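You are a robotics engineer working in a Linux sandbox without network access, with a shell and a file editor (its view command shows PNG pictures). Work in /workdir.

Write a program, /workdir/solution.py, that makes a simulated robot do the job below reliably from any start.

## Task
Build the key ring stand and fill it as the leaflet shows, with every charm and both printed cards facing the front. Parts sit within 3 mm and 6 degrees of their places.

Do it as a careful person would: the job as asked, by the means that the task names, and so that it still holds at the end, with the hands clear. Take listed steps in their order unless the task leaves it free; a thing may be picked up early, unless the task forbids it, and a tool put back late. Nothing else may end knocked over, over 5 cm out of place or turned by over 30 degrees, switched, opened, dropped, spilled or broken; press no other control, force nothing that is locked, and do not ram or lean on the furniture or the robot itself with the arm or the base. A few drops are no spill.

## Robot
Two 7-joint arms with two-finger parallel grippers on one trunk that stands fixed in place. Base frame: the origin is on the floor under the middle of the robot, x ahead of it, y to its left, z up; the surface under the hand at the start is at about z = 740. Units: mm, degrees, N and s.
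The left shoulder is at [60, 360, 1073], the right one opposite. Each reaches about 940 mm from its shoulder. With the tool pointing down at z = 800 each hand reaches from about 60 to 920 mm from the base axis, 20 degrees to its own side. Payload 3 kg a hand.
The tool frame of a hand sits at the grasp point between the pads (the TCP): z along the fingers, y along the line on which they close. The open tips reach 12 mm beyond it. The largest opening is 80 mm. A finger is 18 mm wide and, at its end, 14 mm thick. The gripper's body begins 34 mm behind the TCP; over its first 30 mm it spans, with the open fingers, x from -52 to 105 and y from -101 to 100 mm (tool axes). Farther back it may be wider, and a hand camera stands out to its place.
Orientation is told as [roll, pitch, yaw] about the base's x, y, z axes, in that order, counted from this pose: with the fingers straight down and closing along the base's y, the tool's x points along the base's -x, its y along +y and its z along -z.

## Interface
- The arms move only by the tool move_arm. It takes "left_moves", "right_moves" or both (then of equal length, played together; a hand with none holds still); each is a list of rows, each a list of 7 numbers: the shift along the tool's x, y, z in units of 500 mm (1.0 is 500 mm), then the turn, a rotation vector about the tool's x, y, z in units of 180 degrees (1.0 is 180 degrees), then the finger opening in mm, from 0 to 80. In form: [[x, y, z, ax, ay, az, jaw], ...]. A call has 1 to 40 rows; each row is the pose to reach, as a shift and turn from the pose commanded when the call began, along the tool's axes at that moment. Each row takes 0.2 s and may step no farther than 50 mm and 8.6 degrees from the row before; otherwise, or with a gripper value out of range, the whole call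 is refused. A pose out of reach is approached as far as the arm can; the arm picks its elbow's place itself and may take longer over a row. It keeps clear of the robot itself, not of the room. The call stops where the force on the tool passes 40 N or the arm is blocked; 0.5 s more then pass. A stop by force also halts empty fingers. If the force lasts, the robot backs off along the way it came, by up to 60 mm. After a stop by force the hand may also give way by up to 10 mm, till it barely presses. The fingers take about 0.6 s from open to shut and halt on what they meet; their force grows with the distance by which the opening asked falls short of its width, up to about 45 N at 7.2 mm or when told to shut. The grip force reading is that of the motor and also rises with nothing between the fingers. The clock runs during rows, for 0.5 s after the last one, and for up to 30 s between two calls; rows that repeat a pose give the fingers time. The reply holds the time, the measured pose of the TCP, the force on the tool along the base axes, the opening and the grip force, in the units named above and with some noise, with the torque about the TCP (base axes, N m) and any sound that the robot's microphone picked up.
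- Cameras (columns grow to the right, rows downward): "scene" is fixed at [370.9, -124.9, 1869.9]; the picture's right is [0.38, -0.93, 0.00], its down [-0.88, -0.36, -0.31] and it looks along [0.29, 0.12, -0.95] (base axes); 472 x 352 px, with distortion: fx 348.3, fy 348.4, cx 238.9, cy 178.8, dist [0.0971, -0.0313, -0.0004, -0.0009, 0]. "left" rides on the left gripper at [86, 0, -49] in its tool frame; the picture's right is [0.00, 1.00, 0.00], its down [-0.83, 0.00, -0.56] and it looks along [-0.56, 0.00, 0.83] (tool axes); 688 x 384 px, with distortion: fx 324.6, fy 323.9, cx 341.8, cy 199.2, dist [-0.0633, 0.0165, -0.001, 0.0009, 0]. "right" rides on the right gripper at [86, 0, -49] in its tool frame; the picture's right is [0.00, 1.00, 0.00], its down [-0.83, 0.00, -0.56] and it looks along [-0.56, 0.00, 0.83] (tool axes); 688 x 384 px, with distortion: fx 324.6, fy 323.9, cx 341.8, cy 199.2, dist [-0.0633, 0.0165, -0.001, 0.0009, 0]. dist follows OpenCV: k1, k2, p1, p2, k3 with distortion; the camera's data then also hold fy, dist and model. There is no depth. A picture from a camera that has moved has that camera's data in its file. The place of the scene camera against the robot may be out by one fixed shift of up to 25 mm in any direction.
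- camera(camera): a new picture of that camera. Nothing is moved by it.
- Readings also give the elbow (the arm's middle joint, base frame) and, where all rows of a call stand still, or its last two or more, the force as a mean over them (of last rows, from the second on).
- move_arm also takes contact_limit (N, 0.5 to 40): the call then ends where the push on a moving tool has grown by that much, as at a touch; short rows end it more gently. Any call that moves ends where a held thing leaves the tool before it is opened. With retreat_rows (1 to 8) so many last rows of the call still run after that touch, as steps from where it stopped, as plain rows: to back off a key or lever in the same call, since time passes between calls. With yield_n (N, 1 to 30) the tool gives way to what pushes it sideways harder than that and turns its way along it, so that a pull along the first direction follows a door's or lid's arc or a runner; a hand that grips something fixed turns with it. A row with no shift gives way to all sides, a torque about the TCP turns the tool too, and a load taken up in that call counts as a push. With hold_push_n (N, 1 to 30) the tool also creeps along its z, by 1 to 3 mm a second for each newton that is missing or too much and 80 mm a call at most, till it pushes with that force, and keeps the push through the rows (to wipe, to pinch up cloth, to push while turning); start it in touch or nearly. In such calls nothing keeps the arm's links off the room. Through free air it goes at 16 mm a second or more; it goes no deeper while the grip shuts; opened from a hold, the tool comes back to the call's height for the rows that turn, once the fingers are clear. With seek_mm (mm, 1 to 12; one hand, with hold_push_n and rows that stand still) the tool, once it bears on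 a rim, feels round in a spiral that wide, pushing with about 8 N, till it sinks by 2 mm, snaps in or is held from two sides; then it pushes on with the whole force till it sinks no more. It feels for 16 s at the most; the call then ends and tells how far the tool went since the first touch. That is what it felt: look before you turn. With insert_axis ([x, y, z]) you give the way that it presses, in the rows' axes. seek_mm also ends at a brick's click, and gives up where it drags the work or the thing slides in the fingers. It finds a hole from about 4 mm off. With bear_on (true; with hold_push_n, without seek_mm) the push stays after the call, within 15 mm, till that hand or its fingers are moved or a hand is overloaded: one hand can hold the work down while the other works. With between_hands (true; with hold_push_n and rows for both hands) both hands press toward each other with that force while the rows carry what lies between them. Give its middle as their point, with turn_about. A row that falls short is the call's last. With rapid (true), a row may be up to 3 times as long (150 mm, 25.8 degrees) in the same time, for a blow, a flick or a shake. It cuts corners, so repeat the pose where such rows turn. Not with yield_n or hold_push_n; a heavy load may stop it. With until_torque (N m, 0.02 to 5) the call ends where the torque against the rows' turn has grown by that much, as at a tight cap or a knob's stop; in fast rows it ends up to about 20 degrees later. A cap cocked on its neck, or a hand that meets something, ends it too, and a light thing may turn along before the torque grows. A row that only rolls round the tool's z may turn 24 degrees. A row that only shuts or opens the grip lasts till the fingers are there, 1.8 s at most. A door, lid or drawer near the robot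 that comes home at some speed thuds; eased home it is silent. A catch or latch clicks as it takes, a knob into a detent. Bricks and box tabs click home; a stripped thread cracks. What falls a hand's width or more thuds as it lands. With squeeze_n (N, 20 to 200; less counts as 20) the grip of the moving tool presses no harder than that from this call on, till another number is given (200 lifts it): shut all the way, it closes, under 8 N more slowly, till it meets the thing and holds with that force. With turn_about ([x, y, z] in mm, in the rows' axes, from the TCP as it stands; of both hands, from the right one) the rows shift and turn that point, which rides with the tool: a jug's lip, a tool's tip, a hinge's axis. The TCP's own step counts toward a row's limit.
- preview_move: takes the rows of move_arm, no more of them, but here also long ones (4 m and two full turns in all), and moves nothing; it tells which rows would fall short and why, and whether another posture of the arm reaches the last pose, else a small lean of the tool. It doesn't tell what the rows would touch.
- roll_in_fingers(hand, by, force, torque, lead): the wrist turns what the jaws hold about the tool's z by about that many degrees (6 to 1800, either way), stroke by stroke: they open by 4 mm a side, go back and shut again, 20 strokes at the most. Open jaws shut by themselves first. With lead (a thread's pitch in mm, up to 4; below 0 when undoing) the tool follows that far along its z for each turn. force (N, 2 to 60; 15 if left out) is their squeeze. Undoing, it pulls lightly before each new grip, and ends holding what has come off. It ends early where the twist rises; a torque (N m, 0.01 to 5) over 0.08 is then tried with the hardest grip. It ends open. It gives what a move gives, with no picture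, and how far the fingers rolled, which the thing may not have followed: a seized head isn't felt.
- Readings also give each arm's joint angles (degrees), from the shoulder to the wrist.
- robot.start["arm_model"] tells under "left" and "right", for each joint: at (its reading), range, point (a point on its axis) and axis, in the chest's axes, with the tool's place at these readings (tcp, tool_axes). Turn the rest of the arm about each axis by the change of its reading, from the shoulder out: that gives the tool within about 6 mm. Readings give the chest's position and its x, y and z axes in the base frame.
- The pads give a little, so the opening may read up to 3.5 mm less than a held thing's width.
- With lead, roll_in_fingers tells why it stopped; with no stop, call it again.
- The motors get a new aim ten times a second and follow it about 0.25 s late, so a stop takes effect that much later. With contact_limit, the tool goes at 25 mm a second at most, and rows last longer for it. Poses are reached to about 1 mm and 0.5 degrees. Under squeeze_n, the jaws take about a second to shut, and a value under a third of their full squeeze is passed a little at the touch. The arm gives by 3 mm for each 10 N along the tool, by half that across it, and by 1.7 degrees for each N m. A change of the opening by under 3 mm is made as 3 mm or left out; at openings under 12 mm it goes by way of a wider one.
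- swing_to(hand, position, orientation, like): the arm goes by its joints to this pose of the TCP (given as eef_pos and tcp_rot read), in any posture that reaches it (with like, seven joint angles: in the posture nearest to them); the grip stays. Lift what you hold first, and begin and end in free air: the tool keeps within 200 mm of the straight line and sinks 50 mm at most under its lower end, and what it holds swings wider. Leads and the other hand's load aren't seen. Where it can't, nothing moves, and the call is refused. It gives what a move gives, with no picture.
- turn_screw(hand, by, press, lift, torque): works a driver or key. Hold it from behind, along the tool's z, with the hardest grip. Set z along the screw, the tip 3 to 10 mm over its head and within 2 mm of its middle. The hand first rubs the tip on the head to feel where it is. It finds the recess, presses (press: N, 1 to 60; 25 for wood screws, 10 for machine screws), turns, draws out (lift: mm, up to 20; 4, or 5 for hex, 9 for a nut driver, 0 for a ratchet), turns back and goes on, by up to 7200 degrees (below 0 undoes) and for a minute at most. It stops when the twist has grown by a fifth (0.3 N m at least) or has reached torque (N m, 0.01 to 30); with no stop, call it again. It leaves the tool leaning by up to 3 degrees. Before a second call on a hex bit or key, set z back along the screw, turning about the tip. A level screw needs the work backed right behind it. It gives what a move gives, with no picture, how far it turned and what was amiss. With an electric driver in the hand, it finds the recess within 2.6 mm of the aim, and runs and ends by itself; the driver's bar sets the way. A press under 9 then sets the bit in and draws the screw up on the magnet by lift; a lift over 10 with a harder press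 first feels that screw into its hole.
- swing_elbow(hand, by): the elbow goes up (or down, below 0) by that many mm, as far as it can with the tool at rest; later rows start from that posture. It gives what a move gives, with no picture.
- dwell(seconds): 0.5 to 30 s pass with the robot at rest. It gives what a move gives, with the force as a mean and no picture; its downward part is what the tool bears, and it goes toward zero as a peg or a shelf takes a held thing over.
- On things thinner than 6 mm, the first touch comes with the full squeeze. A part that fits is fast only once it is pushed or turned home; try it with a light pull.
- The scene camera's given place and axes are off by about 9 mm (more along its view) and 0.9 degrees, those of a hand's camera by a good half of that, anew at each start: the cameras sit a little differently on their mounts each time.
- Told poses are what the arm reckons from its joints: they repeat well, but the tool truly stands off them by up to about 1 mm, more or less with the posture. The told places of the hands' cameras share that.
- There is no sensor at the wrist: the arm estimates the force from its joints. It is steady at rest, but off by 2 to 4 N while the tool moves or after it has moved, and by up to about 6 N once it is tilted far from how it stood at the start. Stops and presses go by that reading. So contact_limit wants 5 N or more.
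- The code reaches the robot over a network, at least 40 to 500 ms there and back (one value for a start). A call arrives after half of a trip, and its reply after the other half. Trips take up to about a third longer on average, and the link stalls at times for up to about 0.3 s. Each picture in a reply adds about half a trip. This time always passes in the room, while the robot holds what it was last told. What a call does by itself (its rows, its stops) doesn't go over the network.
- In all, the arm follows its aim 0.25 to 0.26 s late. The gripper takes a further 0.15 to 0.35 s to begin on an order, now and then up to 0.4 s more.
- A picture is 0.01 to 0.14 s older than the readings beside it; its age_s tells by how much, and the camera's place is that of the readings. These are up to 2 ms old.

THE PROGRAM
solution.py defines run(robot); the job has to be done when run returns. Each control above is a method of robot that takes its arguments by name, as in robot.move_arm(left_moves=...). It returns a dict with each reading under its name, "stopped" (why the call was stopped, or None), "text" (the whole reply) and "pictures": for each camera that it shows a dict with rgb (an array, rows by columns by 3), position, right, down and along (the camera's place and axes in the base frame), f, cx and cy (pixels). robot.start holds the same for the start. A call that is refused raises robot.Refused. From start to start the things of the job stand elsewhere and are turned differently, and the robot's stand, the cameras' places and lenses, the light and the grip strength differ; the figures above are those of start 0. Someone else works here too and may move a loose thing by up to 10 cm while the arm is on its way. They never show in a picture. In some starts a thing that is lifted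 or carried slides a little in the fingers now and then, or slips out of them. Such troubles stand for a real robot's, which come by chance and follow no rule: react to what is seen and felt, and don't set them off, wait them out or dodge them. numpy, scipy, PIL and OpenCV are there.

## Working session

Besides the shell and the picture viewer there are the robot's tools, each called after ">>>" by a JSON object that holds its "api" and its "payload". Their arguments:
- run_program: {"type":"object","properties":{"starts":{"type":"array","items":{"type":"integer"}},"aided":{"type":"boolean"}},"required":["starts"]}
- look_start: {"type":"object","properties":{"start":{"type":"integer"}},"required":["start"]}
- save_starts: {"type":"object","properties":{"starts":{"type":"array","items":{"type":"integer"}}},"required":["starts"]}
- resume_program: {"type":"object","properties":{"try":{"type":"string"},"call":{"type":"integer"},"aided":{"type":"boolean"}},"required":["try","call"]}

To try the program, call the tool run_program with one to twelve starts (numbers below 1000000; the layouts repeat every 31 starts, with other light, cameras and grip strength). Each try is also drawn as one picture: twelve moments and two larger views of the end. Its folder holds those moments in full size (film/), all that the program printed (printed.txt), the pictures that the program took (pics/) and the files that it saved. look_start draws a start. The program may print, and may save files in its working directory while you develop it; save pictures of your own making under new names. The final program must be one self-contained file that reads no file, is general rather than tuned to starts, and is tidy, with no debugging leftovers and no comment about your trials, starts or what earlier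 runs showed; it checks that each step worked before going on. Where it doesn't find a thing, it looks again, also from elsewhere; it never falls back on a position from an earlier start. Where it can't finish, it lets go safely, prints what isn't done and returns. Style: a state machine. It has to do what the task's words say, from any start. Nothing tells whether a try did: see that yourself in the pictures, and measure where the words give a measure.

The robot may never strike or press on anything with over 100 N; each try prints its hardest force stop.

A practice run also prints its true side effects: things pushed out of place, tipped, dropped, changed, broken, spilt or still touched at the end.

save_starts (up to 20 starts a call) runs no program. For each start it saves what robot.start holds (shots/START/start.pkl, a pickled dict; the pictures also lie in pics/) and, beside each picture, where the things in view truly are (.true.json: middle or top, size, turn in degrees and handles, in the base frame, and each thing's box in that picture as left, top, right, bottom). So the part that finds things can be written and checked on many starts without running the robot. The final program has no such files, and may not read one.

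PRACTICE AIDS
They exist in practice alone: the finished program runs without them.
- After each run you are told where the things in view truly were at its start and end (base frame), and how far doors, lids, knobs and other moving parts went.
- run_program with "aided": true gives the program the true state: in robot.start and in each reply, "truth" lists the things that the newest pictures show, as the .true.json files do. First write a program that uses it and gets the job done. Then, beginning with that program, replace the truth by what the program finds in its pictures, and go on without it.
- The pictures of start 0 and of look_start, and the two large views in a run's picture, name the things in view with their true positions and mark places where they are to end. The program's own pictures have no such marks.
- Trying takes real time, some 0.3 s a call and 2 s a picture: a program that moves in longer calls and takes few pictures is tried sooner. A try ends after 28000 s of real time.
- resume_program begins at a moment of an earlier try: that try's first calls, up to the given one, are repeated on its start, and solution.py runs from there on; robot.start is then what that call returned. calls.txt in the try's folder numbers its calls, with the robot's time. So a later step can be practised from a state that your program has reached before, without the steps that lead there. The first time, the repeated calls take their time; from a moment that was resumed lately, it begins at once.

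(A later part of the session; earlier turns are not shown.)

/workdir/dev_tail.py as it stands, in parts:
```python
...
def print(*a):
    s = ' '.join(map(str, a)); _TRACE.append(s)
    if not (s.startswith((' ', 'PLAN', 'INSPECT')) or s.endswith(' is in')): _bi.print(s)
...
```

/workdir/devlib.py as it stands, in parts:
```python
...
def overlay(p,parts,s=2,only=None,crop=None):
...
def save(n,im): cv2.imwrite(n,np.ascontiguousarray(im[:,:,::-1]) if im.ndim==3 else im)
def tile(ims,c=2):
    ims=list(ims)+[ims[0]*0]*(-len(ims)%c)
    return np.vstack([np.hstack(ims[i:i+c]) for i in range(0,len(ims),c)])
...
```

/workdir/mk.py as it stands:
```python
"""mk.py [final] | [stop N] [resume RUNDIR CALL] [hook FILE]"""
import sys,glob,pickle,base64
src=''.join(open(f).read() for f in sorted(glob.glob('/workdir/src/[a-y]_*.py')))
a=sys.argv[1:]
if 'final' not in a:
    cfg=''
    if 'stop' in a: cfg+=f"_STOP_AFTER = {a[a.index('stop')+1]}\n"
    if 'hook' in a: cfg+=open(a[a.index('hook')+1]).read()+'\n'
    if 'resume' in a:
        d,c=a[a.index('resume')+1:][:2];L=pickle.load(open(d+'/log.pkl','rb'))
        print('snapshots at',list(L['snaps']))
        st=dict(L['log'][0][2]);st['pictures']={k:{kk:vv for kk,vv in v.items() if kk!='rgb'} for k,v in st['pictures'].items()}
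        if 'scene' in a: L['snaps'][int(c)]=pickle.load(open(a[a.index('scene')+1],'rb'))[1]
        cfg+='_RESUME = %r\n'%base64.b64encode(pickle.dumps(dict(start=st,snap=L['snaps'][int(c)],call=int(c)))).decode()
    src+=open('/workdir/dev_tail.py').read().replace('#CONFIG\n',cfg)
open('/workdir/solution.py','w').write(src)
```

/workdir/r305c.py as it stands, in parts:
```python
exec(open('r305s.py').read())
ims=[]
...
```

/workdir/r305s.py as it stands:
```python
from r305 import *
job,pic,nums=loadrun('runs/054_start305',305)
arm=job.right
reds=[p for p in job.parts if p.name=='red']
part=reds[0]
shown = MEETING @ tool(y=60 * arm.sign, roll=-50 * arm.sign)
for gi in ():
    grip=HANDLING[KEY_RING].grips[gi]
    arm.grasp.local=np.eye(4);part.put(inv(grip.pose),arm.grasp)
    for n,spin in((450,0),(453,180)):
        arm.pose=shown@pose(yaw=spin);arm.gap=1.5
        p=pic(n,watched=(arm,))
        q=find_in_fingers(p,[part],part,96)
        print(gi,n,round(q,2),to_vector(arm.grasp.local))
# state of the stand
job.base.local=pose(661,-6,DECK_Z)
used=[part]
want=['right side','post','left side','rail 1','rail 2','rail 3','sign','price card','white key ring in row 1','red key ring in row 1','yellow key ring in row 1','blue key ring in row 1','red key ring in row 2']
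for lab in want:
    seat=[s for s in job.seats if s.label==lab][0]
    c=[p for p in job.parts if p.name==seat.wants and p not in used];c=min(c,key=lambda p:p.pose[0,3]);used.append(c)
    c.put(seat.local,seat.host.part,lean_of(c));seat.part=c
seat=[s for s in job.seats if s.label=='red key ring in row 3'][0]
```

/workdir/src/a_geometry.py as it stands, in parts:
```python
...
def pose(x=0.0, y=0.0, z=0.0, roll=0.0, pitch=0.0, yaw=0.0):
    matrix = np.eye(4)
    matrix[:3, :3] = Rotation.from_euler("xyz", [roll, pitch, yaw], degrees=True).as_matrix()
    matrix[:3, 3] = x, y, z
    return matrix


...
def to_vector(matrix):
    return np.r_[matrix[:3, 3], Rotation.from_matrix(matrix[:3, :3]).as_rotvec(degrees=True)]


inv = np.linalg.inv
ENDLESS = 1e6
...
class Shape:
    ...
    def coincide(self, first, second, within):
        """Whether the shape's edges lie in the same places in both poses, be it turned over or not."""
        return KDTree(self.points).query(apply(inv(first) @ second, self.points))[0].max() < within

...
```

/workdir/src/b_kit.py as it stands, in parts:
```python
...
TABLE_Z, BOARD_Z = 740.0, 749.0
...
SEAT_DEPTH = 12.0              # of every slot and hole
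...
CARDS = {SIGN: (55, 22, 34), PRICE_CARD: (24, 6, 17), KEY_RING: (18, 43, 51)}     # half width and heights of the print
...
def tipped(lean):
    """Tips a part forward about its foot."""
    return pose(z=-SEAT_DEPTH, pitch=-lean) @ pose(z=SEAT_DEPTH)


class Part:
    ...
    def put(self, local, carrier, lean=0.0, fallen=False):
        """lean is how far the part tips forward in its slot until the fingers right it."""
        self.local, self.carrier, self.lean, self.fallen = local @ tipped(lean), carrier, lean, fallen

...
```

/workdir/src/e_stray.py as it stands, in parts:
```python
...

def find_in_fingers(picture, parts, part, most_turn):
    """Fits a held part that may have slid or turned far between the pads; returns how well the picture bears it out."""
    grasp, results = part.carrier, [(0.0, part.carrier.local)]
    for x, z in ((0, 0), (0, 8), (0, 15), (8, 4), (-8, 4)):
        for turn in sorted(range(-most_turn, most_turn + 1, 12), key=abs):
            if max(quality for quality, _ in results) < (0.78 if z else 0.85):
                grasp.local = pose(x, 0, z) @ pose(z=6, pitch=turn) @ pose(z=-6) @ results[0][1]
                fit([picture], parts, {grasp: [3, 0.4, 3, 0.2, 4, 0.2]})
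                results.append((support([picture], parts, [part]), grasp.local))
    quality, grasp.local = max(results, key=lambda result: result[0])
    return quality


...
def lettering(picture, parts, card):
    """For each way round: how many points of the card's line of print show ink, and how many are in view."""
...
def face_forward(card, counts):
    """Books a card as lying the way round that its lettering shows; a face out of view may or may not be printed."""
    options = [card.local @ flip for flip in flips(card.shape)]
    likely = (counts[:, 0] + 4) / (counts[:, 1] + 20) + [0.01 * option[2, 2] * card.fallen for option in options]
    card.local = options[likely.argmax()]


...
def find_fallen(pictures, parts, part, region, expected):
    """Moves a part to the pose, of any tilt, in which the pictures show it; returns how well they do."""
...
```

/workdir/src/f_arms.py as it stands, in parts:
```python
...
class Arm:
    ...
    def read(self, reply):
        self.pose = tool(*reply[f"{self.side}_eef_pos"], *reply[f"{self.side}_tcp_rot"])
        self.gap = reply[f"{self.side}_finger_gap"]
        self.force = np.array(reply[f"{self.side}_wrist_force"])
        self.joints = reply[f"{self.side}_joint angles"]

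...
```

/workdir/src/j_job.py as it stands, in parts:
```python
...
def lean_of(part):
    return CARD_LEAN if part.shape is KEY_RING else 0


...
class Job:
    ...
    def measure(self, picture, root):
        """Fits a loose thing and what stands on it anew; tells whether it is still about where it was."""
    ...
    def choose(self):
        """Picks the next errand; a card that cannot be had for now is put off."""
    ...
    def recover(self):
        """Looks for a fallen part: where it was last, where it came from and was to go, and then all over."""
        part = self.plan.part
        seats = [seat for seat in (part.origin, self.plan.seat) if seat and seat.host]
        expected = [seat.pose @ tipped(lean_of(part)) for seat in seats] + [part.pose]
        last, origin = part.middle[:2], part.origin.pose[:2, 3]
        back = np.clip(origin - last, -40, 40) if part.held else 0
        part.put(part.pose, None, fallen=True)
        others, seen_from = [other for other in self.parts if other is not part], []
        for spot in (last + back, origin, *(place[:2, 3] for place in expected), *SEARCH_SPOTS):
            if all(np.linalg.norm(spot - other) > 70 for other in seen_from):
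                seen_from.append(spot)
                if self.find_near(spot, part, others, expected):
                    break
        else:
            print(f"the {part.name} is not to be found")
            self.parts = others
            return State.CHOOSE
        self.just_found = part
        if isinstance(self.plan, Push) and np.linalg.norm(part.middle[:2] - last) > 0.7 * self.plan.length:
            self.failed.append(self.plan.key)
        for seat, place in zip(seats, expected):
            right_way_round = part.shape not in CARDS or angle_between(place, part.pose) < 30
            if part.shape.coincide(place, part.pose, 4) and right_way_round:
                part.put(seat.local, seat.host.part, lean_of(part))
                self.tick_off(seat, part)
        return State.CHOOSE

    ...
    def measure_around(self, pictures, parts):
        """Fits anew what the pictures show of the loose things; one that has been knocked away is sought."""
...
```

View /workdir/v/x.png

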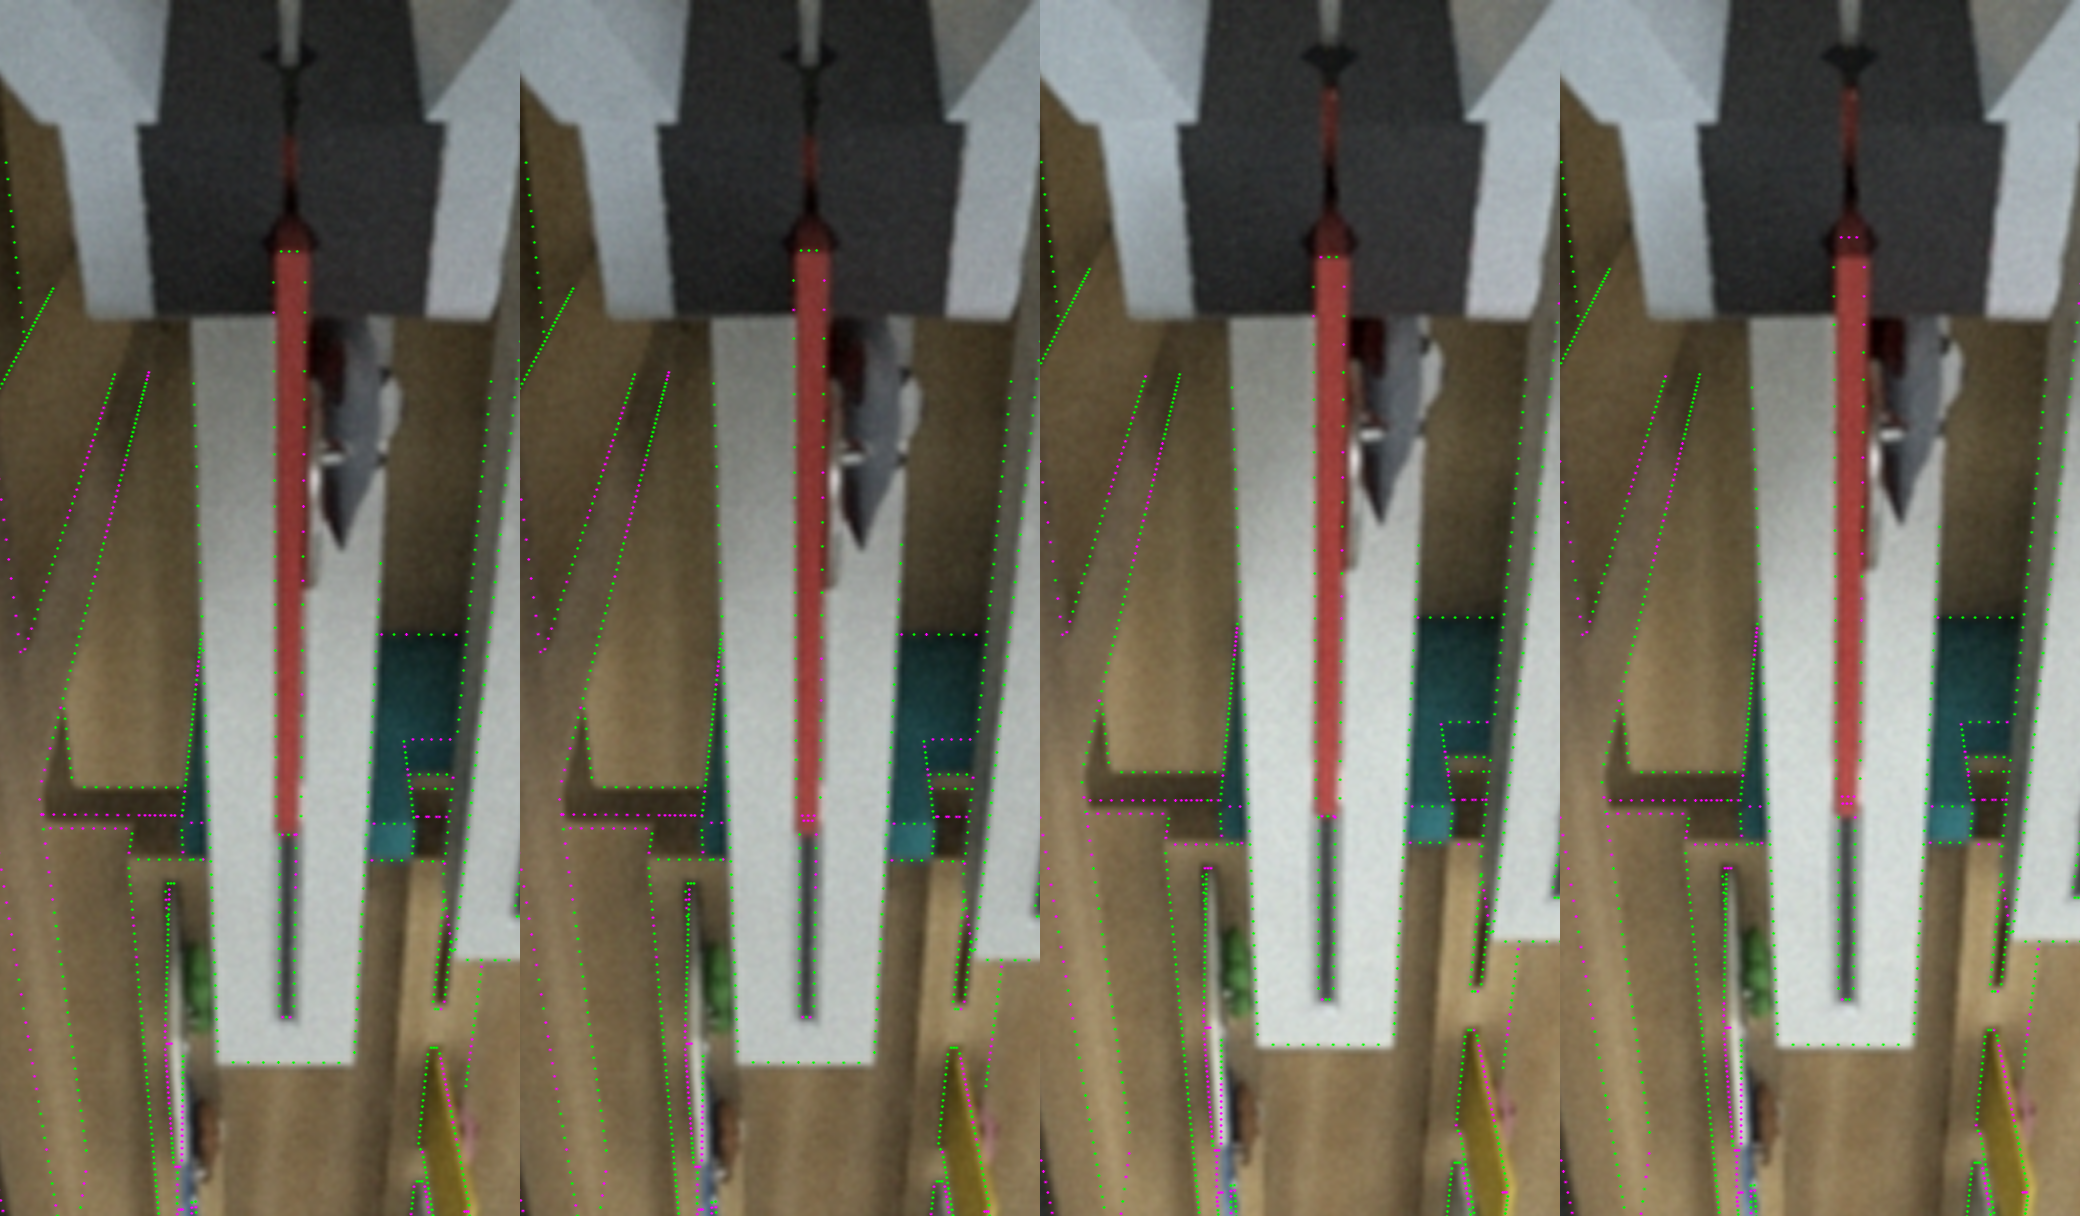

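```bash
cd /workdir; cat ed.py | head -20; python - <<'E'
import re
p='src/e_stray.py';s=open(p).read()
s=s.replace('''def find_in_fingers(picture''','''def canted_poses(card, place):
    """The poses of a card that has one corner down in the slot at this place and the other up on its rim."""
    angle = np.degrees(np.arctan(SEAT_DEPTH / (np.ptp(card.shape.points[:, 1]) - 4)))
    return [place @ pose(y=4 * way, z=-SEAT_DEPTH / 2, roll=way * angle) @ pose(z=SEAT_DEPTH) for way in (1, -1)]


def find_in_fingers(picture''',1)
open(p,'w').write(s)
p='src/j_job.py';s=open(p).read()
old='''        expected = [seat.pose @ tipped(lean_of(part)) for seat in seats] + [part.pose]
'''
new='''        seated = [seat.pose @ tipped(lean_of(part)) for seat in seats]
        canted = [guess for place in seated if part.shape in CARDS for guess in canted_poses(part, place)]
        expected = [*seated, part.pose, *canted]
'''
assert old in s;s=s.replace(old,new)
old="for seat, place in zip(seats, expected):";assert old in s
s=s.replace(old,"for seat, place in zip(seats, seated):")
open(p,'w').write(s)
E
sed -n '/def coincide/,/^$/p' src/a_geometry.py
cat > r305d.py <<'E'
exec(open('r305s.py').read())
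part.put(seat.local,seat.host.part,lean_of(part))
p=pic(471);job.measure(p,job.base)
seated=seat.pose@tipped(lean_of(part))
part.put(part.pose,None,fallen=True)
others=[o for o in job.parts if o is not part]
part.local=pose(z=-ENDLESS)
P=[pic(n) for n in (476,480,485,488)]
job.measure_around(P,others)
spot=seated[:2,3];reach=132
region = np.array([[*(spot - reach), TABLE_Z - 12], [*(spot + reach), 1000]])
for d in ((0,0),(2.5,0),(0,-3),(0,3)):
    s2=pose(*d)@seated
    q=find_fallen(P,job.parts,part,region,[s2,*canted_poses(part,s2)])
    print(d,round(q,2),to_vector(inv(seat.pose)@part.pose),part.shape.coincide(seated,part.pose,4))
face_forward(part, sum(lettering(picture, job.parts, part) for picture in P));print(to_vector(inv(seat.pose)@part.pose))
job.just_found=part
for a in job.arms: a.pose=a.aim=a.rest
print(job.choose(),job.plan.arm.side,job.plan.part is part,to_vector(job.plan.grip.pose),job.plan.seat and job.plan.seat.label)
save('v/x.png',tile([overlay(q,job.parts,s=1,only=[part]) for q in P[:3]],3))
E
time python r305d.py
```

```text
def sub(f,a,b,n=1):
    f='/workdir/src/'+f if not f.startswith('/') else f
    s=open(f).read();assert s.count(a)>=1,(f,a);open(f,'w').write(s.replace(a,b) if n==0 else s.replace(a,b,n))
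def between(f,a,b,new):
    f='/workdir/src/'+f;s=open(f).read();i=s.index(a);j=s.index(b,i);open(f,'w').write(s[:i]+new+s[j:])
    def coincide(self, first, second, within):
        """Whether the shape's edges lie in the same places in both poses, be it turned over or not."""
        return KDTree(self.points).query(apply(inv(first) @ second, self.points))[0].max() < within

(0, 0) 0.87 [-0.5   2.12  6.13 14.54 -2.68  0.26] False
(2.5, 0) 0.87 [-0.42  2.1   6.13 14.51 -2.78  0.27] False
(0, -3) 0.87 [-0.49  2.06  6.12 14.47 -2.69  0.24] False
(0, 3) 0.87 [-0.52  2.18  6.14 14.59 -2.67  0.25] False
[-0.52  2.18  6.14 14.59 -2.67  0.25]
State.PICK_UP right True [  0.   -23.87  34.78 -90.73  90.73  52.38] None
real	0m37.110s
user	0m46.638s
sys	0m1.660s
```

View /workdir/v/x.png

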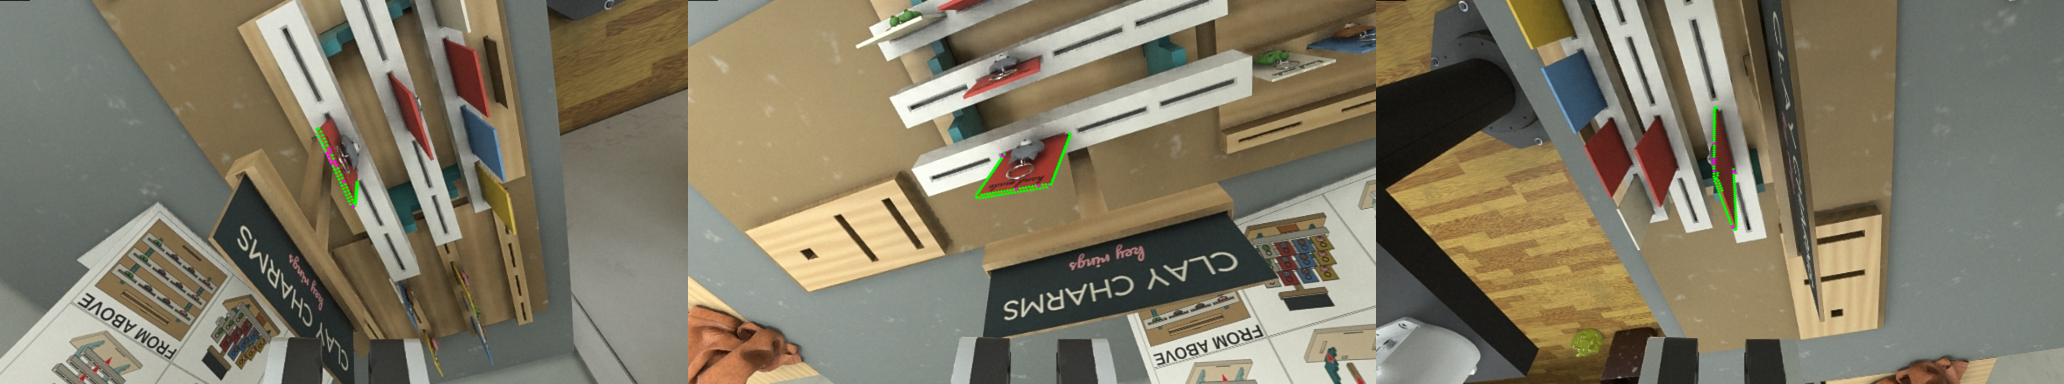

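```bash
cd /workdir; python mk.py final; awk 'length>120' solution.py | wc -l; diff sol_054.py solution.py; python -c "import ast;ast.parse(open('solution.py').read())"
```

```text
0
699a700,705
> def canted_poses(card, place):
>     """The poses of a card that has one corner down in the slot at this place and the other up on its rim."""
>     angle = np.degrees(np.arctan(SEAT_DEPTH / (np.ptp(card.shape.points[:, 1]) - 4)))
>     return [place @ pose(y=4 * way, z=-SEAT_DEPTH / 2, roll=way * angle) @ pose(z=SEAT_DEPTH) for way in (1, -1)]
> 
> 
2117c2123,2125
<         expected = [seat.pose @ tipped(lean_of(part)) for seat in seats] + [part.pose]
---
>         seated = [seat.pose @ tipped(lean_of(part)) for seat in seats]
>         canted = [guess for place in seated if part.shape in CARDS for guess in canted_poses(part, place)]
>         expected = [*seated, part.pose, *canted]
2134c2142
<         for seat, place in zip(seats, expected):
---
>         for seat, place in zip(seats, seated):
```

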